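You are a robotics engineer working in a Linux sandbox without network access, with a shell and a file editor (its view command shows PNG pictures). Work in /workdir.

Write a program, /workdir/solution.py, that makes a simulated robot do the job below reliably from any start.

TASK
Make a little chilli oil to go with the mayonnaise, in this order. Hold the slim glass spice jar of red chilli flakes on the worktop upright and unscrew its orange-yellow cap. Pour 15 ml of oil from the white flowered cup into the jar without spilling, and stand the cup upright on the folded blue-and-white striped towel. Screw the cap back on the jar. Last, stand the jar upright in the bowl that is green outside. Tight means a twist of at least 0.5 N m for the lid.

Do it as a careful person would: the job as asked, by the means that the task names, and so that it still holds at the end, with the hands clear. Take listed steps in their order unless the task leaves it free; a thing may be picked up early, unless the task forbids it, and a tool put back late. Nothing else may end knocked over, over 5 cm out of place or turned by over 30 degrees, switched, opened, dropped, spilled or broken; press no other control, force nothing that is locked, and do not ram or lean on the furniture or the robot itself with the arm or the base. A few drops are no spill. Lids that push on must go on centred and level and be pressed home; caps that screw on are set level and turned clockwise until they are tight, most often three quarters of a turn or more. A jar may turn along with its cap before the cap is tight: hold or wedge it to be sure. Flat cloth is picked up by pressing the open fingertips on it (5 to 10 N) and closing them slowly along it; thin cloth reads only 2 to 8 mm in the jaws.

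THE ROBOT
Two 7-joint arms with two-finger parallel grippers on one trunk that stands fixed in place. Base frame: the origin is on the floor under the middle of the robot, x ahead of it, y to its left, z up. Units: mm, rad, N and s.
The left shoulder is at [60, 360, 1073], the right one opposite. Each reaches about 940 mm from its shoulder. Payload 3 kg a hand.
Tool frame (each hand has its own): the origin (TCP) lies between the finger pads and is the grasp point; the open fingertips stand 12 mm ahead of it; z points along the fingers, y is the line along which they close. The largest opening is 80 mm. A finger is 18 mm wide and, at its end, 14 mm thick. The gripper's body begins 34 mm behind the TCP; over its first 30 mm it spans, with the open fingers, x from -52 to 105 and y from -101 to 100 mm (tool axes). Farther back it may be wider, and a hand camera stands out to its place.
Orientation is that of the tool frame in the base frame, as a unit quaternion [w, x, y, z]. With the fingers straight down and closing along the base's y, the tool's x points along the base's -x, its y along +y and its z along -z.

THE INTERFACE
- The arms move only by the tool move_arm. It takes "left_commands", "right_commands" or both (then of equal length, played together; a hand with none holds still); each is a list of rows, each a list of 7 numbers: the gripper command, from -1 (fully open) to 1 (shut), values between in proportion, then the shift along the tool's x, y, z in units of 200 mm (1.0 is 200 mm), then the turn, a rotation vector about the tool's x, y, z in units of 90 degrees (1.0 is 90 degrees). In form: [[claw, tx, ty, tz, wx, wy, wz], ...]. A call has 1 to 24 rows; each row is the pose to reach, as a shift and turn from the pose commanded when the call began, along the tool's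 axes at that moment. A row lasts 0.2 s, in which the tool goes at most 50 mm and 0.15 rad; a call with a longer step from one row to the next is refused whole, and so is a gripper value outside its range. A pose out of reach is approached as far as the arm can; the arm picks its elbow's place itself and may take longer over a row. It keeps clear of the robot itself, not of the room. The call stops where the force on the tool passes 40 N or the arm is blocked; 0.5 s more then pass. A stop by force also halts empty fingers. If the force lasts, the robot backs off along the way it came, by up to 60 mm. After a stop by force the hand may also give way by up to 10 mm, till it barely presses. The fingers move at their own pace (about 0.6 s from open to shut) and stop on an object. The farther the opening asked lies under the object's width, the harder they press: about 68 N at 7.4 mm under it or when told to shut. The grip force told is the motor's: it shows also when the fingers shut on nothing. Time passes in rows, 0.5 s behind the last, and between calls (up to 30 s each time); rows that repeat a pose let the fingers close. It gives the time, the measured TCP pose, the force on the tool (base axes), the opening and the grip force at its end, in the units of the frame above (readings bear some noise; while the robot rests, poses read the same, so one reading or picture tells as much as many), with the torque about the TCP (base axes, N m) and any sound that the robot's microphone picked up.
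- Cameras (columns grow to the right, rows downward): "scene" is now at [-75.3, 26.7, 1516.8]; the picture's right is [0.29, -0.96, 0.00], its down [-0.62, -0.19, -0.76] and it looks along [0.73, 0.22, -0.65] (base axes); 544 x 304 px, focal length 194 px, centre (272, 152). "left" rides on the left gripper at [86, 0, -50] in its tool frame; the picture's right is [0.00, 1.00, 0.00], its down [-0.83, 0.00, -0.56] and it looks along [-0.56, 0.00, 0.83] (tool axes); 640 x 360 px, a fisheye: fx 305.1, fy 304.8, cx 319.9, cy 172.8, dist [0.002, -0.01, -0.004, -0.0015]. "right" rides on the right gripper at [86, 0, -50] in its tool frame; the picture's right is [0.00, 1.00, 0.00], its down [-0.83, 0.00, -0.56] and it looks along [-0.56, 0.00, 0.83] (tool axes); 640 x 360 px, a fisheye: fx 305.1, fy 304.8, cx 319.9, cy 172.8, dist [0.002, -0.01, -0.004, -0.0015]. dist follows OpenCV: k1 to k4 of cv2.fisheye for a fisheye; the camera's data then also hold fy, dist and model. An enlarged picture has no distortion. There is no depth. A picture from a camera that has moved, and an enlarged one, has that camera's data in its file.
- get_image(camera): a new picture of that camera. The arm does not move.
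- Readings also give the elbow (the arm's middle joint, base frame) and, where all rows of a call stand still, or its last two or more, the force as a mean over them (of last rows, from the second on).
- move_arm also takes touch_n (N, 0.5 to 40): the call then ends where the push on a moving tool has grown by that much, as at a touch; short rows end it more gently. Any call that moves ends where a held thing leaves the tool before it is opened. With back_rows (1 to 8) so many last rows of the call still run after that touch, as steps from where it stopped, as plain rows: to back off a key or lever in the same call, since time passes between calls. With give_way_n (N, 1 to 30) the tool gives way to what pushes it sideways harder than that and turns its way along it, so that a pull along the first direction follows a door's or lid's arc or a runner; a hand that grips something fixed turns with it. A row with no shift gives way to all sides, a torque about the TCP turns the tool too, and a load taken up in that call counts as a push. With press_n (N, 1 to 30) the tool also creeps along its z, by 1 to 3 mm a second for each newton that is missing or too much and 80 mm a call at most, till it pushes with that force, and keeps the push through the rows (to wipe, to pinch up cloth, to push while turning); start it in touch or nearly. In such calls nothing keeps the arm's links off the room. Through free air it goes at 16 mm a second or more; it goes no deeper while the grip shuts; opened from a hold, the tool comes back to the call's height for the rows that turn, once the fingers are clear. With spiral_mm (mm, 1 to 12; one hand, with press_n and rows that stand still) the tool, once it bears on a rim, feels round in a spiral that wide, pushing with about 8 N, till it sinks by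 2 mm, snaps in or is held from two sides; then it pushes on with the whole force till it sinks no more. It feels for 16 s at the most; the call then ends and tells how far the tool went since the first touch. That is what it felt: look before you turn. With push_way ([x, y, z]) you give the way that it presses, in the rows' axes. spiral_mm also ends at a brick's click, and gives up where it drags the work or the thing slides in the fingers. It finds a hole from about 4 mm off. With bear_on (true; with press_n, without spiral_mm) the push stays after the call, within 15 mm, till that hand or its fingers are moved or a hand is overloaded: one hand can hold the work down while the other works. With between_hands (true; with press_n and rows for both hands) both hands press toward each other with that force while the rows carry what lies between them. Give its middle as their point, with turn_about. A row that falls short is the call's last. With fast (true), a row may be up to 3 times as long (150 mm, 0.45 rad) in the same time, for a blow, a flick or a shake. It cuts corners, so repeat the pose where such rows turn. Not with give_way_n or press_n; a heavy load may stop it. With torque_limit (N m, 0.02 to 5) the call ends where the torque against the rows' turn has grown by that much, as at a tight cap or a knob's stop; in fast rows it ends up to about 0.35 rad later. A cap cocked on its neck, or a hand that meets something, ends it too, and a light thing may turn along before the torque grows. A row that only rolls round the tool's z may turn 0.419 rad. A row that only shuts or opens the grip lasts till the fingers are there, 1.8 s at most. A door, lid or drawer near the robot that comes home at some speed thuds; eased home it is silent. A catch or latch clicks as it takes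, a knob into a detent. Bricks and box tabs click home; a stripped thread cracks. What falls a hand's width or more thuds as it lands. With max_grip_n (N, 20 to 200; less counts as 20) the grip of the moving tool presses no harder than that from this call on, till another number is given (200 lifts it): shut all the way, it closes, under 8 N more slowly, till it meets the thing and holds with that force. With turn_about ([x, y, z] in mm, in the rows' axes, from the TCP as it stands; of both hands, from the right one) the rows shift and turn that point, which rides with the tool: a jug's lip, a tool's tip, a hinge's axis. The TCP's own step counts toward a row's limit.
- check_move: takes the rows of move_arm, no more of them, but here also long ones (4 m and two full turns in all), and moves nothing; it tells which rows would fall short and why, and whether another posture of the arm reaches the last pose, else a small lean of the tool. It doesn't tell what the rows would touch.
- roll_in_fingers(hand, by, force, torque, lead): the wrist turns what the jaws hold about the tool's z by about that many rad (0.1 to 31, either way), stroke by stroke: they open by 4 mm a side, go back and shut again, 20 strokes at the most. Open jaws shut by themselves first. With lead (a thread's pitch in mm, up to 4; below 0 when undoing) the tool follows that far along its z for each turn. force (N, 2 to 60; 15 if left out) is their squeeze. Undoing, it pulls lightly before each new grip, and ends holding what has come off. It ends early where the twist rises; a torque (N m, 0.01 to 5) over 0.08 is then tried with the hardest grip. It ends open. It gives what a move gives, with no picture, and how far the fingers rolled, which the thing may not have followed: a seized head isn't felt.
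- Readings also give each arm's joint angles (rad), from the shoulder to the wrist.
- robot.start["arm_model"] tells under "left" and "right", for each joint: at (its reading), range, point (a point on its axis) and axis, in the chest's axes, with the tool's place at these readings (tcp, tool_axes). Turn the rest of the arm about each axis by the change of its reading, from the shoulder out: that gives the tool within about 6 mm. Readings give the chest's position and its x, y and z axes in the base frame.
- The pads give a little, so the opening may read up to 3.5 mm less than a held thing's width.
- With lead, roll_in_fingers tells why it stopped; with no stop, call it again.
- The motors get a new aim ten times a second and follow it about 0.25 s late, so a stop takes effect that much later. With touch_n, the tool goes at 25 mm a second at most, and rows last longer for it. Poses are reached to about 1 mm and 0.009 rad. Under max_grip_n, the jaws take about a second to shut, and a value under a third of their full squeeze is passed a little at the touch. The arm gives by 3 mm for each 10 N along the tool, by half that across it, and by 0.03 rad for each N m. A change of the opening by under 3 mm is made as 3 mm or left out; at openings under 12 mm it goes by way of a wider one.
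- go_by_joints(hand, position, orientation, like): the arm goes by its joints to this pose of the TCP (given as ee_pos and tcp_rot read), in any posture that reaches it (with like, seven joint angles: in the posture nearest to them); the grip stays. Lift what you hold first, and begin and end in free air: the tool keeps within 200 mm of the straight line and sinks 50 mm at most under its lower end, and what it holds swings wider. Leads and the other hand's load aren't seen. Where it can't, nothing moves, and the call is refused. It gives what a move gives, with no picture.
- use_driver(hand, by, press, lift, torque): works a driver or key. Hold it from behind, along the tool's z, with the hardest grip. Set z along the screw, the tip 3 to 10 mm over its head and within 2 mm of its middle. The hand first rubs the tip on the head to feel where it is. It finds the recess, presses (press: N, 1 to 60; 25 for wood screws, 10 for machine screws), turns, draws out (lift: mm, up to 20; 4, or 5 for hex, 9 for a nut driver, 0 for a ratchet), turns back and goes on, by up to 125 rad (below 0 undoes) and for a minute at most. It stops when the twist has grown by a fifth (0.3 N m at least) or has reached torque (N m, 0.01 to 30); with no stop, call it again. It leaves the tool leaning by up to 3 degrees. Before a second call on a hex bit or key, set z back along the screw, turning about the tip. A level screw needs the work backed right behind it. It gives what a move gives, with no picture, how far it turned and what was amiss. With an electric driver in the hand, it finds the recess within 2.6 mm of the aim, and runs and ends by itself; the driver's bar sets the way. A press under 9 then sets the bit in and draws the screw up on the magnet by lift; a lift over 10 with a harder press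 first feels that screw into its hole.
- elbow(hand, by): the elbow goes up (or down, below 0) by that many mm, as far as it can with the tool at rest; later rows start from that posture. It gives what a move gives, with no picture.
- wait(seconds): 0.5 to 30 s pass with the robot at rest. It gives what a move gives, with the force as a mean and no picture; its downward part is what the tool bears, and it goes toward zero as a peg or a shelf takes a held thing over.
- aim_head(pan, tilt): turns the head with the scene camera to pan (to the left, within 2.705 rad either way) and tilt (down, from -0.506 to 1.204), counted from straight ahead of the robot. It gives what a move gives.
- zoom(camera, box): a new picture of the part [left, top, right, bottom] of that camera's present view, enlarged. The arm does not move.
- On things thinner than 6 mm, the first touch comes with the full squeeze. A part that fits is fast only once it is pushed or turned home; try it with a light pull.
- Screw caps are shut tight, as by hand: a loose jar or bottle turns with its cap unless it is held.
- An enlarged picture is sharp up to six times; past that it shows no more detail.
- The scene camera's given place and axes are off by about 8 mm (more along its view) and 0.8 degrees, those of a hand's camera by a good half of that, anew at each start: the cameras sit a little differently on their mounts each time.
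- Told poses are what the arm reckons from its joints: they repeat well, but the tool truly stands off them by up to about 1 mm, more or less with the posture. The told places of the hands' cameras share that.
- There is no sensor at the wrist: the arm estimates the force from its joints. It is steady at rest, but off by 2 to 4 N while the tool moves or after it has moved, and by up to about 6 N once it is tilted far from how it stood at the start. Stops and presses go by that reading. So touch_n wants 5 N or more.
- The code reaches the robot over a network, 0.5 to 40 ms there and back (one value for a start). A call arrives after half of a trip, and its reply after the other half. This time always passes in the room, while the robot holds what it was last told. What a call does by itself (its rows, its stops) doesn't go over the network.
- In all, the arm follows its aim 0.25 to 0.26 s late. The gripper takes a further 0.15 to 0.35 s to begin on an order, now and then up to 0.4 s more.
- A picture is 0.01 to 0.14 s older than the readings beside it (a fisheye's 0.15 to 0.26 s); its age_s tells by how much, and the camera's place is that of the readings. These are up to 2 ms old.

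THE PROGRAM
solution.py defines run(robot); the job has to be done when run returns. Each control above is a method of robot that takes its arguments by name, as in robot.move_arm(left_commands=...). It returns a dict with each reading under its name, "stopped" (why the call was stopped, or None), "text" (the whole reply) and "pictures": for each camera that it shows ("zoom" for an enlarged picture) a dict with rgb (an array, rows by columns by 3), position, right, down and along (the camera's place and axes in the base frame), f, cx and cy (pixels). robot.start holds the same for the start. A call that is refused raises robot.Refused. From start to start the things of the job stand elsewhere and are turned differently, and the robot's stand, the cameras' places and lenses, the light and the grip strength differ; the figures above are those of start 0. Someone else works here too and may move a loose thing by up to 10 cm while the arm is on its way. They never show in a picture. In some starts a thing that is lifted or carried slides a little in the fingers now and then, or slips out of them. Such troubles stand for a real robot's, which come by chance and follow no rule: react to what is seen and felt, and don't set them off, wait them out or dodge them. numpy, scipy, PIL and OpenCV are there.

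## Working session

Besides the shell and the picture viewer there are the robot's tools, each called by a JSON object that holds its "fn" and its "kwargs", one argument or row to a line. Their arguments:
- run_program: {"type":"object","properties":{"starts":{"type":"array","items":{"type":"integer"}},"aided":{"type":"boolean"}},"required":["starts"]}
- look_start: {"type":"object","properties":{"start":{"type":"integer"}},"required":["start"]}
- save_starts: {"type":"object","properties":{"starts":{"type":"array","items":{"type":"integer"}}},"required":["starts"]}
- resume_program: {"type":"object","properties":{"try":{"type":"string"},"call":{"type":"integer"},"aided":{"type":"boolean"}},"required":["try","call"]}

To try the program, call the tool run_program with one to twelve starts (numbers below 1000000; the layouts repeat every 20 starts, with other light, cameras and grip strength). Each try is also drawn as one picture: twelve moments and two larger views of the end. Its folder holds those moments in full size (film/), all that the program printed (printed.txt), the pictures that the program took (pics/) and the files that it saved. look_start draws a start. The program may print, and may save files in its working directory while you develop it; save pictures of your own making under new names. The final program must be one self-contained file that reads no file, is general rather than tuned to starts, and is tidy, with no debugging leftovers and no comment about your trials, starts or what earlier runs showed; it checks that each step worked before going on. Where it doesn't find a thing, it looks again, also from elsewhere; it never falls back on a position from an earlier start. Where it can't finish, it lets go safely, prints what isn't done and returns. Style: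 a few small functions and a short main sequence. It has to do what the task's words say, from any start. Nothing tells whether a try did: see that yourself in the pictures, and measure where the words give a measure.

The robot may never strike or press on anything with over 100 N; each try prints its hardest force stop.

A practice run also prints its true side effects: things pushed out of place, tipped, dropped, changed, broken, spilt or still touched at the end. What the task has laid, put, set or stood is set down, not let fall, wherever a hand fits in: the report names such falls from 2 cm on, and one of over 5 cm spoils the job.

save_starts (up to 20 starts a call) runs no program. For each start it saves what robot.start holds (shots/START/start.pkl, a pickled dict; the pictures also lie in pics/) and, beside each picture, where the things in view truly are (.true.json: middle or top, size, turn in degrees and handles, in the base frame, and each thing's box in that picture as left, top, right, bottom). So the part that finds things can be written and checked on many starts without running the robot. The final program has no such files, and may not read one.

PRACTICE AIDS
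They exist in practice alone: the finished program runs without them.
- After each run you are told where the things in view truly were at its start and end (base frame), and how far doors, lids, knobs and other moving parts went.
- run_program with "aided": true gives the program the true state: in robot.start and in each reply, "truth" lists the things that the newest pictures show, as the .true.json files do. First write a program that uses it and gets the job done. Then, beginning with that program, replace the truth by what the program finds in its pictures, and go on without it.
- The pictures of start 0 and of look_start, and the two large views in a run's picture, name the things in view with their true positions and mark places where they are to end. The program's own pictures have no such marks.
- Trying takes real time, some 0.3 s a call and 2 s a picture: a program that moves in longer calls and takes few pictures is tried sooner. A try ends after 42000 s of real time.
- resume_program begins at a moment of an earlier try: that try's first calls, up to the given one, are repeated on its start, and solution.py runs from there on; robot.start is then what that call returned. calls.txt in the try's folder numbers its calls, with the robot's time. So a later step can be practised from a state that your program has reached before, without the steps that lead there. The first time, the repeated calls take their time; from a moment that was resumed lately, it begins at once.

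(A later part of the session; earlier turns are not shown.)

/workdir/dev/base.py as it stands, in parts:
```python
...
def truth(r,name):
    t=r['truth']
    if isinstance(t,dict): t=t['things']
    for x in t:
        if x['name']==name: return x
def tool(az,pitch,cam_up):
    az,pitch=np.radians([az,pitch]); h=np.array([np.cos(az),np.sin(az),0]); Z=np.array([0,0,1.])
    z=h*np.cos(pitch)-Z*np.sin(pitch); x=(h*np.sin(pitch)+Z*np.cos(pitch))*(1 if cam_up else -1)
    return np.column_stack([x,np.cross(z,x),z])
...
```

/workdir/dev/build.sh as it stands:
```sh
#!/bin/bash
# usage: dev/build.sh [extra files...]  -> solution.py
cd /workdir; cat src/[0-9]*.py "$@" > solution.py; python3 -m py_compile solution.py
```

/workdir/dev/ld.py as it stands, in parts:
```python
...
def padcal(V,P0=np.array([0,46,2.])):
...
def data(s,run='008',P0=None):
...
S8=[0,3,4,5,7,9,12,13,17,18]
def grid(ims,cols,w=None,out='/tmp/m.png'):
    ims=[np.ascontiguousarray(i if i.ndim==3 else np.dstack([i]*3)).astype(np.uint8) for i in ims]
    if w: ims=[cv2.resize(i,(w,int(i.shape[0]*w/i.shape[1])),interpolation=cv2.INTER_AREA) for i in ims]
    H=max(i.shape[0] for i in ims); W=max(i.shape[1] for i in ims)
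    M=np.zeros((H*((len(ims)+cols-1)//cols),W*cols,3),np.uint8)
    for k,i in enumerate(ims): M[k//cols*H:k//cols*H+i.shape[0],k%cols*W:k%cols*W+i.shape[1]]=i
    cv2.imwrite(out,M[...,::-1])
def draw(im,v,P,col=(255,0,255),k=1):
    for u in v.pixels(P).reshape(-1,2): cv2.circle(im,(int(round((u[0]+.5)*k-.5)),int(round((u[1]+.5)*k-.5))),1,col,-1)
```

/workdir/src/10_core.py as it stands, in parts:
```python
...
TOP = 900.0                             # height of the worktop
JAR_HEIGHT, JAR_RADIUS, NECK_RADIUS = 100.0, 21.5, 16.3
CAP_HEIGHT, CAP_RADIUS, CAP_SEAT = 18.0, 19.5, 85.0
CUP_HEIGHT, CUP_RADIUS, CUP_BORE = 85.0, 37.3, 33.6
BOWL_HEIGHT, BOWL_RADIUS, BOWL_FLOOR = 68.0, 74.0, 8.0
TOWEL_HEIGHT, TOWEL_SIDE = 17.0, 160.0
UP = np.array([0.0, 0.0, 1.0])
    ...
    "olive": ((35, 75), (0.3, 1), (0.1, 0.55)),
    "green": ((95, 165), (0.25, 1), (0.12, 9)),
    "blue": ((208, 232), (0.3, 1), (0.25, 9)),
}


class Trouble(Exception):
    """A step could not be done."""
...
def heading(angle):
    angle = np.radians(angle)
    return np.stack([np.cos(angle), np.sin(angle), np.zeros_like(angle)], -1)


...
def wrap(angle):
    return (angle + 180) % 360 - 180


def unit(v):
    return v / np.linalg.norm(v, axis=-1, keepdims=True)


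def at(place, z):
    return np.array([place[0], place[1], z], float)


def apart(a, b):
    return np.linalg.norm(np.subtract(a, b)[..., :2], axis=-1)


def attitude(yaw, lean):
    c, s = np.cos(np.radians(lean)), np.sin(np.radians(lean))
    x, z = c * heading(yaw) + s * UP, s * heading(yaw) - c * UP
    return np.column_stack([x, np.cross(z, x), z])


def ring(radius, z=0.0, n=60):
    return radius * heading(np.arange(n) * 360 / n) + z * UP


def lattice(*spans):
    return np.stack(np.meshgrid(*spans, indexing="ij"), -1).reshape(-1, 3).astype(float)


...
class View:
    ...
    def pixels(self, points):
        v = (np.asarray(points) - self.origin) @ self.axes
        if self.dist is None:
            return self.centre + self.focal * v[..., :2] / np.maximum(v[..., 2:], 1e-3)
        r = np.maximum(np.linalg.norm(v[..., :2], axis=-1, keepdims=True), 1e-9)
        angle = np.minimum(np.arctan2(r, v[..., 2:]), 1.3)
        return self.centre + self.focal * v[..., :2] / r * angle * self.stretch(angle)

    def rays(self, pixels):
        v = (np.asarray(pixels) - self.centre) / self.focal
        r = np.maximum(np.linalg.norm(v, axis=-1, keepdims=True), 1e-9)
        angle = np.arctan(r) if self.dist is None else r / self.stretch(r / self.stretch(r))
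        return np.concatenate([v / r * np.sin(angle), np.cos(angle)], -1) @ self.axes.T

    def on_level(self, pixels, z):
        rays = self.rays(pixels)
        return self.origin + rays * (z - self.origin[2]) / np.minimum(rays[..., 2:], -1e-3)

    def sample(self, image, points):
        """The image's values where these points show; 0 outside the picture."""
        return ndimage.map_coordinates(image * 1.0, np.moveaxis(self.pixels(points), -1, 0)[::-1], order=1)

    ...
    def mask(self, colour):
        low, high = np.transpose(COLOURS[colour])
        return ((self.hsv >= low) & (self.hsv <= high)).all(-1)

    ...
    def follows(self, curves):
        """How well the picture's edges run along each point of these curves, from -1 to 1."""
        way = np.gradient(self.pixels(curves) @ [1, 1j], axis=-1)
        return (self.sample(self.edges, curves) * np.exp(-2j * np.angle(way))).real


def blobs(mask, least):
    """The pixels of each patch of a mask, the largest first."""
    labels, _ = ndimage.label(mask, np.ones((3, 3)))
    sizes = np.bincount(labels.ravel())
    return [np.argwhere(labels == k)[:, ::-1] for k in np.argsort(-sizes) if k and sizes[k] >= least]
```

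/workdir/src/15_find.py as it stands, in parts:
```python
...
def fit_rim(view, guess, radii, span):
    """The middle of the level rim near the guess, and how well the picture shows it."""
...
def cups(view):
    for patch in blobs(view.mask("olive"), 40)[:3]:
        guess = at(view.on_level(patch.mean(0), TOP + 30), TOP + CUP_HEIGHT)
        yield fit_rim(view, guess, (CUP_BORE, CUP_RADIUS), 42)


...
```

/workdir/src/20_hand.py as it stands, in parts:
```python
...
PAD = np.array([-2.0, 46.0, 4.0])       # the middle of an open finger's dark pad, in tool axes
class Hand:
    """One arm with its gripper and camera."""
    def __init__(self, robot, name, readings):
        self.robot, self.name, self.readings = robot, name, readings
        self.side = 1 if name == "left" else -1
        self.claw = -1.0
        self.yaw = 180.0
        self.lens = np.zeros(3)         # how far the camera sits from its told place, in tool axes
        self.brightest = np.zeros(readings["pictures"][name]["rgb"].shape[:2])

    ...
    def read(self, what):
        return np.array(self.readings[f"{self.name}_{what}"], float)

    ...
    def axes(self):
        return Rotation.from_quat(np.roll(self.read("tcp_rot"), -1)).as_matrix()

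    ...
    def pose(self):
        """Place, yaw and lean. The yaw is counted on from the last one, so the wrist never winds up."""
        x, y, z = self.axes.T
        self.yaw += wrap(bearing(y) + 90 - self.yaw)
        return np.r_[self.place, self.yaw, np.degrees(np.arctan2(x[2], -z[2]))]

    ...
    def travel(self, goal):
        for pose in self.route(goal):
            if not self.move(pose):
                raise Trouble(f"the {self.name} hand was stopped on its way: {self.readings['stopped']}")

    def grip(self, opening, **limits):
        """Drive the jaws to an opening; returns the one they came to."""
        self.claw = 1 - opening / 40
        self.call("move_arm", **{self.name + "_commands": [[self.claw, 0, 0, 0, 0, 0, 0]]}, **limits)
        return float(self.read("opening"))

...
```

{"fn": "run_program", "kwargs": {
  "starts": [1],
  "aided": true
}}

```text
start 1: the program ran to its end; ended at 5 s after 496 calls; force stops 0; side effects: none; picture: runs/009_start1/film.png
truly, at the start (base frame, mm): chilli flakes jar middle [612.0, 41.0, 950.0], turned -46.0 degrees; flowered cup middle [486.0, -168.0, 943.0], turned 72.0 degrees; folded tea towel middle [526.0, 390.0, 908.0], turned 119.0 degrees; dip bowl top [425.0, -448.0, 908.0], turned 28.0 degrees; lid middle [612.0, 41.0, 994.0], turned -46.0 degrees; speed dial middle [782.0, -391.0, 1269.0], turned to 0.0 degrees (shut 0.0, open 160.0); kitchen scale tare button middle [734.0, 55.0, 919.0], slid to -0.0 (shut 0.0, open 2.0); stick blender middle [769.0, -396.0, 1171.0], turned -70.0 degrees; kitchen scale middle [820.0, 110.0, 909.0], turned -90.0 degrees; kettle lid middle [976.0, 364.0, 1115.0], turned to -0.0 degrees (shut 0.0, open 82.0); kettle switch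 middle [902.0, 282.0, 938.0], turned to 0.0 degrees (shut 0.0, open 14.0)
truly, at the end (base frame, mm): chilli flakes jar middle [612.0, 41.0, 950.0], turned -46.0 degrees; flowered cup middle [486.0, -168.0, 943.0], turned 72.0 degrees; folded tea towel middle [526.0, 390.0, 908.0], turned 119.0 degrees; dip bowl top [425.0, -448.0, 908.0], turned 28.0 degrees; green bowl middle [425.0, -448.0, 934.0], turned 28.0 degrees; blender turbo key middle [745.0, -404.0, 1203.0], slid to -0.0 (shut 0.0, open 2.0); stick blender middle [769.0, -396.0, 1171.0], turned -70.0 degrees; speed dial middle [782.0, -391.0, 1269.0], turned to 0.0 degrees (shut 0.0, open 160.0); blender shaft middle [720.0, -413.0, 1000.0], turned -70.0 degrees; blending beaker middle [693.0, -423.0, 977.0], turned -90.0 degrees
truly, parts that move: speed dial turns from 0 (shut) to 160 (open) degrees: 0 at the start, 0 to 0 on the way, 0 at the end; kitchen scale tare button slides from 0 (shut) to 2 (open) mm: -0 at the start, -0 to -0 on the way, -0 at the end; kettle lid turns from 0 (shut) to 82 (open) degrees: -0 at the start, -0 to -0 on the way, -0 at the end; kettle switch turns from 0 (shut) to 14 (open) degrees: 0 at the start, 0 to 0 on the way, 0 at the end; blender turbo key slides from 0 (shut) to 2 (open) mm: -0 at the start, -0 to -0 on the way, -0 at the end
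['stopped', 'text', 'taken', 'truth', 'pictures'] 0.179
{'stopped': None, 'text': 'left hand would fall short: row 1 (row 1: the arm is stretched; short by 240.0 mm and 0.0 rad; no clear posture reaches the last pose from here)', 'truth': [{'name': 'chilli flakes jar', 'centre': [612.0, 41.0, 950.0], 'size': [43.0, 43.0, 100.0], 'yaw': -46.0, 'tilt': 0, 'foot_top_z': [900.0, 1000.0]}, {'name': 'flowered cup', 'centre': [486.0, -168.0, 943.0], 'size': [80.0, 99.0, 85.0], 'yaw': 72.0, 'tilt': 0, 'foot_top_z': [900.0, 985.0]}, {'name': 'folded tea towel', 'centre': [526.0, 390.0, 908.0], 'size': [158.0, 164.0, 17.0], 'yaw': 119.0, 'tilt': 0, 'foot_top_z': [899.0, 917.0]}, {'name': 'dip bowl', 'top': [425.0, -448.0, 908.0], 'size': [54.0, 54.0], 'yaw': 28.0}, {'name': 'green bowl', 'centre': [425.0, -448.0, 934.0], 'size': [150.0, 148.0, 68.0], 'yaw': 28.0, 'tilt': 0, 'foot_top_z': [900.0, 968.0]}, {'name': 'stick blender', 'centre': [769.0, -396.0, 1171.0], 'size': [54.0, 73.0, 182.0], 'yaw': -70.0, 'tilt': 166, 'foot_top_z': [1074.0, 1268.0]}, {'name': 'speed dial', 'centre': [782.0, -391.0, 1269.0], 'handles': [[782.0, -391.0, 1269.0]], 'moves': 'turns', 'axis': [0.22, 0.08, 0.97], 'pivot': [782.0, -391.0, 1269.0], 'now': 0.0, 'shut_open': [0.0, 160.0]}, {'name': 'blender shaft', 'centre': [720.0, -413.0, 1000.0], 'size': [58.0, 57.0, 175.0], 'yaw': -70.0, 'tilt': 166, 'foot_top_z': [908.0, 1092.0]}, {'name': 'blending beaker', 'centre': [693.0, -423.0, 977.0], 'size': [118.0, 118.0, 154.0], 'yaw': -90.0, 'tilt': 0, 'foot_top_z': [900.0, 1054.0]}], 'pictures': {}}
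long False False
     h250      h280      h310      c220-285  c250-315  p245      p220      p60       p20       p100      
  260######.   #######   .######   #####..   ###....   ######.   #####..   #######   .#####.   ######.   
  180######.   #######   .######   ######.   ####...   ######.   #####..   #######   #####..   #####..   
  100######.   #######   .######   ######.   #####..   ######.   #####..   ######.   #####..   ####...   
   20######.   #######   .######   #######   #####..   ######.   ####...   ######.   #####..   ###....   
  -60######.   #######   ..#####   #######   ######.   #####..   ####...   ##.##..   ####...   .......   
 -140######.   #######   ....###   #######   ######.   ####...   ###....   #......   ###....   .......   
 -220#####..   #######   .....##   .######   ######.   .......   #......   .......   ##.....   .......
```

```bash
cd /workdir && cat > dev/t_handle.py <<'E'
exec(open('dev/ld.py').read())
from scipy.optimize import minimize
def handle_scores(view,rim,angles,p):
    r0,a,z0,b,w=p
    t=np.radians(np.linspace(-60,75,24))
    line=rim+heading(angles)[:,None]*(r0+a*np.cos(t))[:,None]+(z0+b*np.sin(t))[:,None]*UP
    sight=view.origin-line
    out=unit(np.cross(np.gradient(line,axis=1),sight))
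    level=line+sight*(-(line-rim)[...,2:]/sight[...,2:])
    shown=apart(level,rim)>CUP_RADIUS+3
    s=sum(view.follows(line+side*w*out) for side in (-1,1))/2
    return (s*shown).sum(1)/(shown.sum(1)+4)
V=[]
for s in S8:
    D=data(s,P0=np.array([-2,46,4.]))
    for n in ('cupR','sR','sL'):
        v=D['views'][n]; r=sorted(cups(v),key=lambda r:-r[1])
        if r and r[0][1]>0.5: V.append((s,n,v,r[0][0],D['handle']))
f=lambda p:-np.mean([handle_scores(v,rim,hd+np.arange(-3,4,1.),p).max() for s,n,v,rim,hd in V if n=='cupR'])
best=min((minimize(f,p,method='Nelder-Mead',options=dict(initial_simplex=np.r_[[p],p+np.diag([3,3,3,3,.6])],maxfev=300)) for p in np.array([[38,29.5,-38,24,4.5],[45,22,-36,22,4.5],[38,29.5,-34,20,4]])),key=lambda r:r.fun)
p=best.x; print(p,best.fun)
A=np.arange(0,360,1.5)
for s,n,v,rim,hd in V:
    sc=handle_scores(v,rim,A,p); k=sc.argmax()
    print(s,n,'err %.0f'%wrap(A[k]-hd),'score %.2f'%sc[k],'2nd %.2f'%sc[abs(wrap(A-A[k]))>25].max(),end=' | ' if n!='sL' else '\n')
E
time python3 dev/t_handle.py
```

```text
[ 41.59  25.18 -34.44  27.2    4.27] -0.27932005887073924
0 cupR err 4 score 0.24 2nd 0.11 | 0 sR err 4 score 0.25 2nd 0.23 | 0 sL err 2 score 0.37 2nd 0.18
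3 cupR err 5 score 0.25 2nd 0.07 | 3 sR err 6 score 0.37 2nd 0.07 | 4 cupR err 2 score 0.51 2nd 0.22 | 4 sL err 5 score 0.42 2nd 0.16
5 cupR err 4 score 0.33 2nd 0.11 | 5 sR err 4 score 0.70 2nd 0.15 | 7 cupR err 4 score 0.38 2nd 0.15 | 7 sR err 4 score 0.33 2nd 0.18 | 7 sL err 4 score 0.42 2nd 0.12
9 cupR err 2 score 0.30 2nd 0.10 | 9 sR err 4 score 0.38 2nd 0.14 | 9 sL err 4 score 0.48 2nd 0.23
12 cupR err 6 score 0.38 2nd 0.09 | 12 sR err 6 score 0.31 2nd 0.23 | 13 cupR err 6 score 0.39 2nd 0.09 | 13 sR err 7 score 0.61 2nd 0.09 | 13 sL err 2 score 0.64 2nd 0.14
17 cupR err 2 score 0.31 2nd 0.09 | 18 cupR err 5 score 0.31 2nd 0.09 | 18 sR err 5 score 0.37 2nd 0.19 | 
real	0m10.594s
user	0m10.373s
sys	0m0.416s
```

```bash
cd /workdir && sed -i "s/V.append((s,n,v,r\[0\]\[0\],D\['handle'\]))/V.append((s,n,v,r[0][0],D['handle']+4.5))/; s/ if n=='cupR'\])/ if n!='sL'])/" dev/t_handle.py && cat >> dev/t_handle.py <<'E'
ims=[]
for s,n,v,rim,hd in [x for x in V if x[1]=='cupR']:
    A=hd+np.arange(-4,4,.5); a=A[handle_scores(v,rim,A,p).argmax()]
    r0,a_,z0,b,w=p; t=np.radians(np.linspace(-60,75,24))
    line=rim+heading(np.array([a]))[:,None]*(r0+a_*np.cos(t))[:,None]+(z0+b*np.sin(t))[:,None]*UP
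    out=unit(np.cross(np.gradient(line,axis=1),v.origin-line))
    im=cv2.resize(v.rgb,None,fx=3,fy=3,interpolation=cv2.INTER_CUBIC)
    for side in (-1,1): draw(im,v,line+side*w*out,k=3)
    draw(im,v,rim+ring(CUP_BORE),(0,255,0),3); draw(im,v,rim+ring(CUP_RADIUS),(0,255,0),3)
    u=(v.pixels(rim+18*heading(a)-[0,0,15])*3).astype(int); ims.append(cv2.getRectSubPix(im,(380,380),(float(u[0]),float(u[1]))))
grid(ims,5)
E
time python3 dev/t_handle.py
```

```text
[ 44.95  21.45 -31.41  21.94   4.31] -0.39636952972023815
0 cupR err -2 score 0.24 2nd 0.11 | 0 sR err -0 score 0.24 2nd 0.22 | 0 sL err -0 score 0.47 2nd 0.22
3 cupR err 2 score 0.24 2nd 0.05 | 3 sR err 2 score 0.34 2nd 0.06 | 4 cupR err -1 score 0.53 2nd 0.19 | 4 sL err 0 score 0.56 2nd 0.15
5 cupR err -0 score 0.30 2nd 0.09 | 5 sR err -2 score 0.60 2nd 0.13 | 7 cupR err -1 score 0.40 2nd 0.11 | 7 sR err -1 score 0.40 2nd 0.18 | 7 sL err -1 score 0.46 2nd 0.11
9 cupR err -2 score 0.34 2nd 0.11 | 9 sR err -0 score 0.38 2nd 0.11 | 9 sL err -0 score 0.65 2nd 0.20
12 cupR err 1 score 0.42 2nd 0.07 | 12 sR err 1 score 0.35 2nd 0.24 | 13 cupR err 1 score 0.45 2nd 0.10 | 13 sR err 1 score 0.59 2nd 0.09 | 13 sL err -0 score 0.68 2nd 0.12
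17 cupR err -1 score 0.40 2nd 0.08 | 18 cupR err 0 score 0.32 2nd 0.08 | 18 sR err -1 score 0.42 2nd 0.20 | 
real	0m15.062s
user	0m14.971s
sys	0m0.308s
```

View /tmp/m.png

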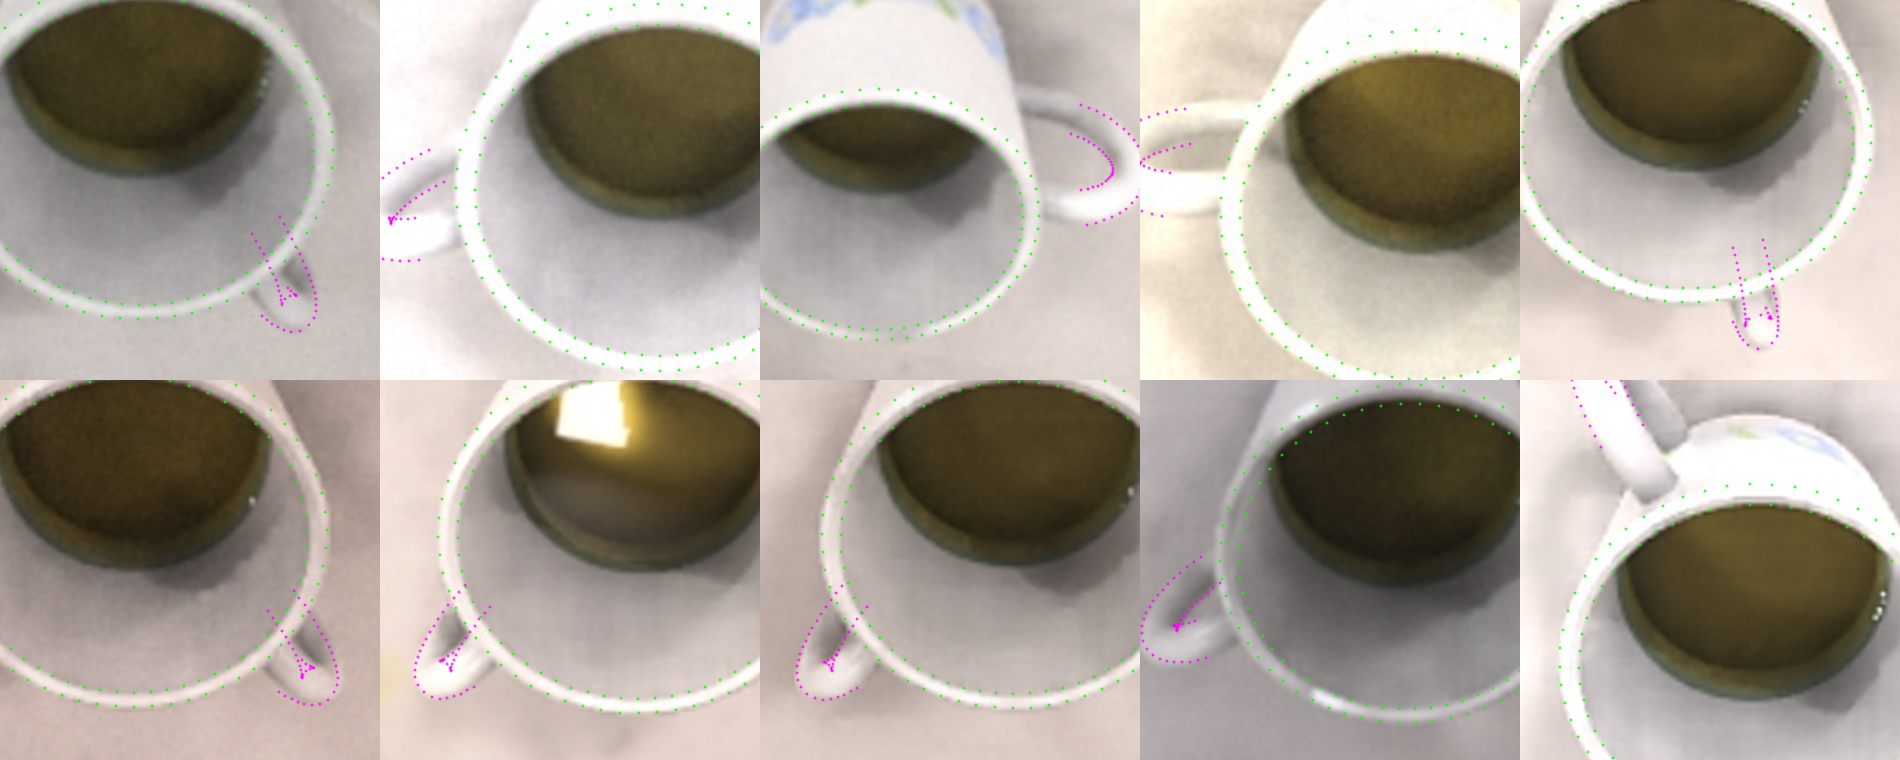

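```bash
cd /workdir && cat > dev/t_scale.py <<'E'
exec(open('dev/ld.py').read())
from scipy.optimize import minimize
def fit3(v,g,radii):
    rim=np.array([ring(r) for r in radii]); best=None
    for k in np.arange(-.12,.121,.02):
        p=g+(v.origin-g)*k
        q,s=fit_rim(v,p,radii,4.5)
        if best is None or s>best[1]: best=q,s
    r=minimize(lambda p:-v.follows(p+rim).mean(),best[0],method='Nelder-Mead',options=dict(initial_simplex=np.r_[[best[0]],best[0]+np.eye(3)*.7]))
    return r.x,-r.fun
for s in S8:
    D=data(s); V=D['views']; lens=padcal([V['sR'],V['cupR']],PAD); v=V['sR']
    line=f'{s:2d} lens along %5.1f'%((v.tool@lens)@v.axes[:,2])
    for n in ('cupR2','cupR','sR'):
        if n not in V: line+=' |'+' '*26; continue
        v=V[n]; T=at(D['cup'],985); g=sorted(cups(v),key=lambda r:-r[1])
        g=g[0][0] if g and g[0][1]>.4 else None
        if g is None: line+=' |'+' '*26; continue
        p,sc=fit3(v,g,(CUP_BORE,CUP_RADIUS)); d=np.linalg.norm(T-v.origin)
        line+=f' |d {d:3.0f} err {d-np.linalg.norm(p-v.origin):5.1f} sc {sc:.2f}  '
    print(line)
E
time python3 dev/t_scale.py
```

```text
 0 lens along  -4.4 |d 116 err  -5.3 sc 0.79   |d 173 err  -4.4 sc 0.91   |d 351 err -16.6 sc 0.86  
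 3 lens along   6.1 |d 117 err   5.9 sc 0.72   |d 173 err   6.3 sc 0.74   |d 324 err  -0.4 sc 0.89  
 4 lens along -11.7 |                           |d 199 err  -9.2 sc 0.82   |                          
 5 lens along   3.1 |d 117 err   4.2 sc 0.80   |d 172 err   3.2 sc 0.72   |d 356 err  -3.0 sc 0.89  
 7 lens along -11.8 |                           |d 173 err -10.5 sc 0.83   |d 370 err -12.5 sc 0.84  
 9 lens along   0.8 |d 119 err   2.5 sc 0.81   |d 175 err   1.9 sc 0.91   |d 374 err   6.7 sc 0.92  
12 lens along   0.9 |d 118 err   1.2 sc 0.76   |d 173 err   0.7 sc 0.83   |d 374 err -10.3 sc 0.86  
13 lens along  -1.4 |d 118 err  -2.4 sc 0.84   |d 174 err  -0.9 sc 0.90   |d 359 err   2.8 sc 0.92  
17 lens along  -6.5 |                           |d 173 err  -5.5 sc 0.79   |                          
18 lens along   1.1 |d 117 err   2.6 sc 0.66   |d 173 err   1.1 sc 0.78   |d 383 err  -9.1 sc 0.77  
real	0m9.858s
user	0m9.710s
sys	0m0.347s
```

```bash
cd /workdir && cat > dev/t_bowl.py <<'E'
exec(open('dev/ld.py').read())
ims=[]
for s in S8:
    D=data(s,P0=PAD); v=D['views']['sR']
    h,sa,va=np.moveaxis(v.hsv,2,0)
    m=(h>70)&(h<165)&(sa>0.12)
    im=v.rgb.copy(); im[m]=(255,0,255)
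    plain=(sa<0.2)&(va>0.6)&(abs(v.edges)<0.6)
    plain=ndimage.binary_opening(plain,np.ones((5,5)))
    b=blobs(plain,100)[0]; M=np.zeros_like(plain); M[b[:,1],b[:,0]]=1
    im[M]=im[M]*[.5,1,.5]
    ims.append(im)
    if s in (0,3,7,9,17):
        v=D['views']['sL']; h,sa,va=np.moveaxis(v.hsv,2,0)
        plain=ndimage.binary_opening((sa<0.2)&(va>0.6)&(abs(v.edges)<0.6),np.ones((5,5)))
        b=blobs(plain,100)[0]; M=np.zeros_like(plain); M[b[:,1],b[:,0]]=1
        im=v.rgb.copy(); im[M]=im[M]*[.5,1,.5]; im[v.mask('blue')]=(255,0,0); ims.append(im)
grid(ims,4,480)
E
python3 dev/t_bowl.py
```

```text
(no output)
```

View /tmp/m.png

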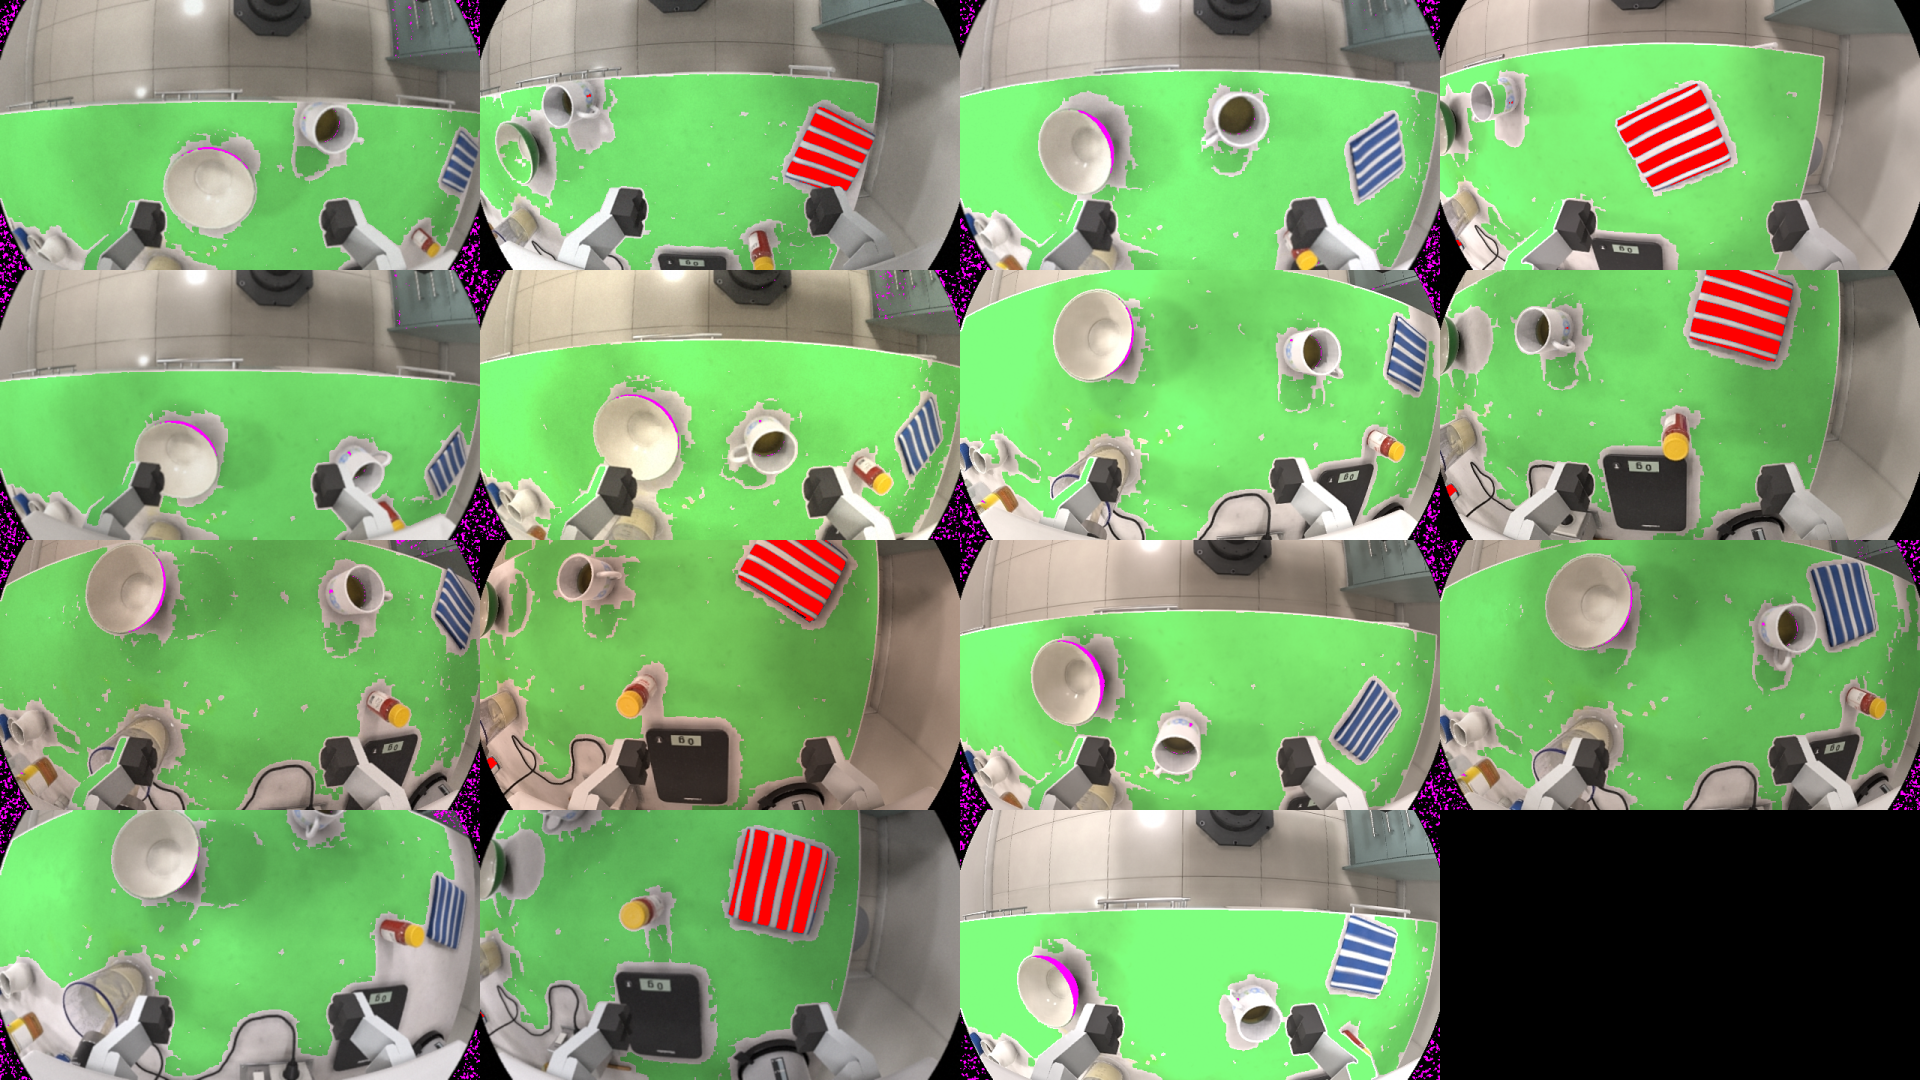

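```bash
cd /workdir && python3 - <<'E'
import re
p='src/10_core.py'; s=open(p).read()
s=s.replace('"green": ((95, 165), (0.25, 1), (0.12, 9)),','"green": ((75, 160), (0.14, 1), (0.15, 9)),')
s=s.replace('''    "blue": ((208, 232), (0.3, 1), (0.25, 9)),
''','''    "blue": ((208, 232), (0.3, 1), (0.25, 9)),
    "pale": ((-40, 320), (0, 0.2), (0.55, 9)),
''')
open(p,'w').write(s)
E
cat > src/15_find.py <<'E'
# ---------------------------------------------------------------- finding things
# Each finder yields places with a score; from 0.55 on, the picture shows the thing there.

CAP = np.r_[ring(CAP_RADIUS, -9), ring(CAP_RADIUS, 7.5), ring(CAP_RADIUS - 1.2, 9)]


def fit_rim(view, guess, radii, span):
    """The middle of the level rim near the guess, and how well the picture shows it."""
    rim = np.array([ring(radius) for radius in radii])
    for step in (1.5, 0.2):
        steps = np.arange(-span, span + step / 2, step)
        middles = guess + lattice(steps, steps, [0])
        scores = view.follows(middles[:, None, None] + rim).mean((1, 2))
        guess, span = middles[scores.argmax()], 1.6
    return guess, scores.max()


def fit_outline(view, patch, shape, z):
    """Slide a convex shape along a level till its outline matches the patch."""
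    ways = ring(1, n=24)[:, :2].T
    seen = (patch @ ways).max(0) + 0.3
    guess = view.on_level(patch.mean(0), z)
    scale = np.linalg.norm(guess - view.origin) / view.focal[0]
    fit = least_squares(lambda place: ((view.pixels(at(place, z) + shape) @ ways).max(0) - seen) * scale,
                        guess[:2], loss="soft_l1", f_scale=0.3)
    return at(fit.x, z), 1 - np.abs(fit.fun).mean() / 4


def find_cap(view, foot):
    for patch in blobs(view.mask("yellow"), 120)[:4]:
        yield fit_outline(view, patch, CAP, foot + CAP_HEIGHT / 2)


def find_shut_jar(view):
    return find_cap(view, TOP + CAP_SEAT + 2)


def find_loose_cap(view):
    return find_cap(view, TOP)


def find_open_jar(view):
    for patch in blobs(view.mask("red"), 60)[:2]:
        guess = at(view.on_level(patch.mean(0), TOP + 60), TOP + JAR_HEIGHT)
        yield fit_rim(view, guess, (13.0, NECK_RADIUS), 30)


def find_cup(view):
    for patch in blobs(view.mask("olive"), 40)[:3]:
        guess = at(view.on_level(patch.mean(0), TOP + 30), TOP + CUP_HEIGHT)
        yield fit_rim(view, guess, (CUP_BORE, CUP_RADIUS), 42)


def find_bowl(view):
    for patch in blobs(view.mask("green"), 25)[:3]:
        guess = at(view.on_level(patch.mean(0), TOP + 55), TOP + BOWL_HEIGHT)
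        yield fit_rim(view, guess, (BOWL_RADIUS,), 84)


def find_towel(view):
    stripes = view.mask("blue")
    for patch in blobs(ndimage.binary_dilation(stripes, iterations=12), 1500)[:2]:
        points = view.on_level(patch[stripes[patch[:, 1], patch[:, 0]]], TOP + TOWEL_HEIGHT)
        middle, sides, _ = cv2.minAreaRect(points[:, :2].astype(np.float32))
        yield at(middle, TOP + TOWEL_HEIGHT), 1 - np.abs(np.subtract(sides, TOWEL_SIDE)).sum() / 70


def find_handle(views, rim):
    """The bearing of the cup's handle: the pictures' edges must run along both sides of its bow."""
    angles, arc = np.arange(0, 360, 2.0), np.radians(np.linspace(-60, 80, 24))[:, None]
    bow = rim + heading(angles)[:, None] * (45 + 21.5 * np.cos(arc)) + (22 * np.sin(arc) - 31.5) * UP
    total = np.zeros(len(angles))
    for view in views:
        sight = view.origin - bow
        aside = 4.3 * unit(np.cross(np.gradient(bow, axis=1), sight))
        shown = apart(bow + sight * (rim - bow)[..., 2:] / sight[..., 2:], rim) > CUP_RADIUS + 3
        scores = ((view.follows(bow + aside) + view.follows(bow - aside)) * shown).sum(1) / (shown.sum(1) + 4)
        total += ndimage.maximum_filter1d(scores, 3, mode="wrap")
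    return angles[total.argmax()]


def bare_worktop(view):
    """The largest pale patch that no edge cuts."""
    plain = ndimage.binary_opening(view.mask("pale") & (abs(view.edges) < 0.7), np.ones((5, 5)))
    bare = np.zeros_like(plain)
    for patch in blobs(plain, 1)[:1]:
        bare[patch[:, 1], patch[:, 0]] = True
    return ndimage.binary_closing(bare, iterations=5)


class Thing:
    """Something on the worktop, the room it takes and where it was last seen."""

    def __init__(self, name, finder, radius, height, width=None):
        self.name, self.finder, self.radius, self.height, self.width = name, finder, radius, height, width
        self.place = None

    def spot(self, views):
        """Take the place from the best sighting; returns the pictures that show the thing there."""
        seen = [(score, place, view) for view in views for place, score in self.finder(view)
                if score > 0.55 and 300 < place[0] < 1050 and abs(place[1]) < 620]
        if seen:
            self.place = max(seen, key=lambda sighting: sighting[0])[1]
        return [view for _, place, view in seen if apart(place, self.place) < 15]


class Cup(Thing):
    handle = None

    def spot(self, views):
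        views = super().spot(views)
        if views:
            self.handle = find_handle(views, self.place)
        return views


E
cat > src/30_kitchen.py <<'E'
# ---------------------------------------------------------------- the worktop

# Balls (x, y, z in tool axes, radius) that fill an open hand and its wrist.
HAND_PARTS = np.array([
    (0, 47, 2, 12), (0, -47, 2, 12), (0, 68, -22, 16), (0, -68, -22, 16), (0, 85, -54, 20), (0, -85, -54, 20),
    (0, 45, -54, 20), (0, -45, -54, 20), (-34, 0, -65, 22), (87, 0, -51, 27), (0, 0, -110, 55), (0, 0, -165, 55),
    (0, 0, -220, 70), (0, 0, -290, 70)])

# Where the hands look at the worktop from (x, y, yaw, lean); the later ones serve when a thing is not found.
VANTAGES = [
    [("right", 540, -190, 180, 30), ("left", 540, 260, 180, 30), ("right", 610, -120, 180, 8),
     ("left", 640, 210, 180, 4)],
    [("right", 560, -330, 180, 20), ("left", 620, 90, 180, 22), ("left", 700, 130, 165, 0), ("left", 640, 380, 180, 12)],
    [("left", 470, 330, 150, 15), ("right", 470, -40, 210, 25), ("right", 480, -300, 200, 0)],
]
SPOTS = lattice(np.arange(280, 900, 10), np.arange(-400, 500, 10), [TOP])


def room(poses, things):
    """The least gap between a hand at these poses and things, each given as place, radius and height."""
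    balls = np.array([pose[:3] + HAND_PARTS[:, :3] @ attitude(*pose[3:]).T for pose in poses])
    return min((np.maximum(apart(balls, place) - radius, balls[..., 2] - TOP - height) - HAND_PARTS[:, 3]).min()
               for place, radius, height in things)


class Kitchen:
    """The two hands and what is known of the things."""

    def __init__(self, robot):
        readings = dict(robot.start)
        self.left, self.right = Hand(robot, "left", readings), Hand(robot, "right", readings)
        self.jar = Thing("jar", find_shut_jar, JAR_RADIUS + 2, JAR_HEIGHT + 6, 2 * CAP_RADIUS)
        self.cap = Thing("cap", find_loose_cap, CAP_RADIUS, CAP_HEIGHT, 2 * CAP_RADIUS)
        self.cup = Cup("cup", find_cup, 72, CUP_HEIGHT, 2 * CUP_RADIUS)
        self.bowl = Thing("bowl", find_bowl, BOWL_RADIUS + 2, BOWL_HEIGHT)
        self.towel = Thing("towel", find_towel, 0.7 * TOWEL_SIDE, TOWEL_HEIGHT)
        self.leeway = None              # for each of the SPOTS, how far the worktop is bare round it

    def survey(self, *things):
        """Find these things and map the bare worktop."""
        views = []
        for vantages in VANTAGES:
            for name, x, y, yaw, lean in vantages:
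                hand = getattr(self, name)
                hand.travel(np.array([x, y, TOP + 320, yaw, lean]))
                views.append(hand.look())
                if vantages is not VANTAGES[0]:
                    hand.park()
            self.left.park()
            self.right.park()
            things = [thing for thing in things if not thing.spot(views)]
            if not things:
                bare = np.any([view.sample(bare_worktop(view), SPOTS) > 0.5 for view in views], 0)
                self.leeway = 10 * ndimage.distance_transform_edt(np.pad(bare.reshape(-1, 90), 1))[1:-1, 1:-1].ravel()
                return
        raise Trouble(f"the {things[0].name} is nowhere to be seen")

    def bare_spots(self, leeway, x, y):
        """Places within these ranges with that much bare worktop round them."""
        inside = ((SPOTS >= (x[0], y[0], 0)) & (SPOTS <= (x[1], y[1], TOP)) & (SPOTS % 20 == 0)).all(1)
        return list(SPOTS[inside & (self.leeway >= leeway)])

    def others(self, *but):
        """What a hand or a carried thing must keep clear of."""
        return [(thing.place, thing.radius, thing.height) for thing in (self.jar, self.cup, self.bowl)
                if thing not in but]

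    def way(self, thing, start, goal):
        """The poses that carry a thing low from start to goal, round the others if they are in the way."""
        def gap(*stops):
            line = np.concatenate([np.linspace(a[:2], b[:2], 16) for a, b in zip(stops, stops[1:])])
            return min(apart(line, place[:2]).min() - radius - thing.radius for place, radius, _ in self.others(thing))

        enough = min(15, gap(start, start) - 2, gap(goal, goal) - 2)
        if gap(start, goal) > enough:
            return [goal]
        vias = [via for via in self.bare_spots(20, (340, 760), (-300, 420)) if gap(start, via, goal) > enough]
        if not vias:
            raise Trouble(f"there is no free way for the {thing.name}")
        via = min(vias, key=lambda via: apart(via, start[:3]) + apart(via, goal[:3]))
        return [np.r_[via[:2], (start[2:] + goal[2:]) / 2], goal]


E
python3 - <<'E'
p='/workdir/src/20_hand.py'; s=open(p).read()
s=s.replace('''    def grip(self, opening''','''    def park(self):
        self.travel(np.array([420, 400 * self.side, TOP + 320, 180, 0]))

    def grip(self, opening''')
s=s.replace('''        self.side = 1 if name == "left" else -1
''','''        self.side = 1 if name == "left" else -1
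        self.shoulder = np.array([60, 360 * self.side, 1073])
''')
open(p,'w').write(s)
E
cat > dev/t_survey.py <<'E'
import pickle,time
def true_places(T):
    T={t['name']:t for t in T}; o={}
    if 'flowered cup' in T: c=T['flowered cup']; o['cup']=np.array(c['centre'])-2.7*heading(c['yaw'])-12.2*heading(c['yaw']+90); o['handle']=c['yaw']+57.5
    for k,n in (('jar','chilli flakes jar'),('towel','folded tea towel'),('bowl','green bowl'),('cap','lid')):
        if n in T: o[k]=np.array(T[n]['centre'])
    return o
def run(robot):
    k=Kitchen(robot); truth=list(robot.start['truth']); views=[]
    look=Hand.look
    def mylook(h):
        v=look(h); truth.extend(h.readings['truth']); views.append(dict(v.__dict__,tcp=h.place,tool=h.axes,lens=h.lens,hand=h.name)); return v
    Hand.look=mylook
    t=time.time(); k.survey(k.jar,k.cup,k.bowl,k.towel); T=true_places(truth)
    print(len(views),'views',' '.join(f"{n} {(getattr(k,n).place-T[n])[:2].round(1)}" for n in ('jar','cup','bowl','towel')),'handle',round(wrap(k.cup.handle-T['handle'])))
    pickle.dump(dict(views=views,truth=T,leeway=k.leeway,places={n:getattr(k,n).place for n in ('jar','cup','bowl','towel')},handle=k.cup.handle),open('data.pkl','wb'))
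    h=k.left; h.travel(np.array([480,300,1100,180,0.]))
    for o in (80,60,39,20):
        h.grip(o); v=look(h); sh=v.rgb.max(2); b=blobs(ndimage.binary_opening(sh/np.percentile(sh[:,120:520],85)<0.4,np.ones((7,7))),900)
        y=46-(80-h.read('opening'))/2; P=[]
        for side in (-1,1):
            p=min(b,key=lambda p:np.linalg.norm(p.mean(0)-v.pixels(h.place+h.axes@[-2,side*y,8])))
            d=unit(v.rays(p).mean(0))@h.axes; c=(v.origin-h.place)@h.axes
            P.append(c+d*(-2-c[0])/d[0])
        print(h.read('opening'),np.round(P,1).tolist(),end='; ')
E
dev/build.sh dev/t_survey.py
```

```text
(no output)
```

{"fn": "run_program", "kwargs": {
  "starts": [3,17],
  "aided": true
}}

```text
start 3: the program ran to its end; ended at 21 s after 19 calls; force stops 0; side effects: none; picture: runs/010_start3/film.png
truly, at the start (base frame, mm): chilli flakes jar middle [842.0, 12.0, 950.0], turned -79.0 degrees; flowered cup middle [587.0, -138.0, 943.0], turned -112.0 degrees; folded tea towel middle [671.0, 222.0, 908.0], turned 26.0 degrees; dip bowl top [632.0, -403.0, 908.0], turned -100.0 degrees; blender on key middle [951.0, -402.0, 1227.0], slid to -0.0 (shut 0.0, open 2.0); blender turbo key middle [945.0, -404.0, 1203.0], slid to -0.0 (shut 0.0, open 2.0); green bowl middle [632.0, -403.0, 934.0], turned -100.0 degrees; speed dial middle [982.0, -391.0, 1269.0], turned to 0.0 degrees (shut 0.0, open 160.0); stick blender middle [969.0, -396.0, 1171.0], turned -70.0 degrees; blender shaft middle [920.0, -413.0, 1000.0], turned -70.0 degrees
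truly, at the end (base frame, mm): chilli flakes jar middle [842.0, 12.0, 950.0], turned -79.0 degrees; flowered cup middle [587.0, -138.0, 943.0], turned -112.0 degrees; folded tea towel middle [671.0, 222.0, 908.0], turned 26.0 degrees; dip bowl top [632.0, -403.0, 908.0], turned -100.0 degrees; green bowl middle [632.0, -403.0, 934.0], turned -100.0 degrees
truly, parts that move: blender on key slides from 0 (shut) to 2 (open) mm: -0 at the start, -0 to -0 on the way, -0 at the end; blender turbo key slides from 0 (shut) to 2 (open) mm: -0 at the start, -0 to -0 on the way, -0 at the end; speed dial turns from 0 (shut) to 160 (open) degrees: 0 at the start, 0 to 0 on the way, 0 at the end; kitchen scale tare button slides from 0 (shut) to 2 (open) mm: -0 at the start, -0 to -0 on the way, -0 at the end
4 views jar [-2.8 -2.2] cup [ 0.1 -2.7] bowl [-0.1 -3.2] towel [-6.9 -3.9] handle 0
79.9 [[-2.0, -39.4, 0.1], [-2.0, 46.0, 3.7]]; 60.1 [[-2.0, -32.1, -0.2], [-2.0, 35.9, 3.8]]; 38.9 [[-2.0, -24.4, 1.6], [-2.0, 25.3, 3.9]]; 20.2 [[-2.0, -15.1, 4.3], [-2.0, 15.7, 4.0]];

start 17: the program ran to its end; ended at 45 s after 33 calls; force stops 0; side effects: none; picture: runs/010_start17/film.png
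truly, at the start (base frame, mm): chilli flakes jar middle [586.0, 113.0, 950.0], turned 126.0 degrees; flowered cup middle [377.0, -58.0, 943.0], turned -76.0 degrees; folded tea towel middle [543.0, 339.0, 908.0], turned 78.0 degrees; dip bowl top [455.0, -329.0, 908.0], turned 97.0 degrees; lid middle [586.0, 113.0, 994.0], turned 126.0 degrees; blender on key middle [751.0, -402.0, 1227.0], slid to -0.0 (shut 0.0, open 2.0); blender turbo key middle [745.0, -404.0, 1203.0], slid to -0.0 (shut 0.0, open 2.0); speed dial middle [782.0, -391.0, 1269.0], turned to 0.0 degrees (shut 0.0, open 160.0); stick blender middle [769.0, -396.0, 1171.0], turned -70.0 degrees; green bowl middle [455.0, -329.0, 934.0], turned 97.0 degrees
truly, at the end (base frame, mm): chilli flakes jar middle [586.0, 113.0, 950.0], turned 126.0 degrees; flowered cup middle [377.0, -58.0, 943.0], turned -76.0 degrees; folded tea towel middle [543.0, 339.0, 908.0], turned 78.0 degrees; dip bowl top [455.0, -329.0, 908.0], turned 97.0 degrees; lid middle [586.0, 113.0, 994.0], turned 126.0 degrees; green bowl middle [455.0, -329.0, 934.0], turned 97.0 degrees; stick blender middle [769.0, -396.0, 1171.0], turned -70.0 degrees; speed dial middle [782.0, -391.0, 1269.0], turned to 0.0 degrees (shut 0.0, open 160.0); blender shaft middle [720.0, -413.0, 1000.0], turned -70.0 degrees; blending beaker middle [693.0, -422.0, 977.0], turned -90.0 degrees; kitchen scale tare button middle [734.0, 55.0, 919.0], slid to -0.0 (shut 0.0, open 2.0); kitchen scale middle [820.0, 110.0, 909.0], turned -90.0 degrees
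truly, parts that move: blender on key slides from 0 (shut) to 2 (open) mm: -0 at the start, -0 to -0 on the way, -0 at the end; blender turbo key slides from 0 (shut) to 2 (open) mm: -0 at the start, -0 to -0 on the way, -0 at the end; speed dial turns from 0 (shut) to 160 (open) degrees: 0 at the start, 0 to 0 on the way, 0 at the end; kitchen scale tare button slides from 0 (shut) to 2 (open) mm: -0 at the start, -0 to -0 on the way, -0 at the end; socket switch turns from -9 (shut) to 9 (open) degrees: 9 at the start, 9 to 9 on the way, 9 at the end; kettle lid turns from 0 (shut) to 82 (open) degrees: -0 at the start, -0 to -0 on the way, -0 at the end; kettle switch turns from 0 (shut) to 14 (open) degrees: 0 at the start, 0 to 0 on the way, 0 at the end; top drawer slides from 0 (shut) to 475 (open) mm: 0 at the start, 0 to 0 on the way, 0 at the end
8 views jar [-0.8 -6.2] cup [-0.2 -2.3] bowl [-1.4 -1.5] towel [-1.2 -7.4] handle -2
80.0 [[-2.0, -34.6, 0.4], [-2.0, 46.1, 4.0]]; 60.1 [[-2.0, -29.7, 0.6], [-2.0, 35.9, 3.9]]; 39.0 [[-2.0, -24.0, 1.4], [-2.0, 19.5, -3.5]]; 19.9 [[-2.0, -15.2, 4.0], [-2.0, 12.6, -2.0]];
```

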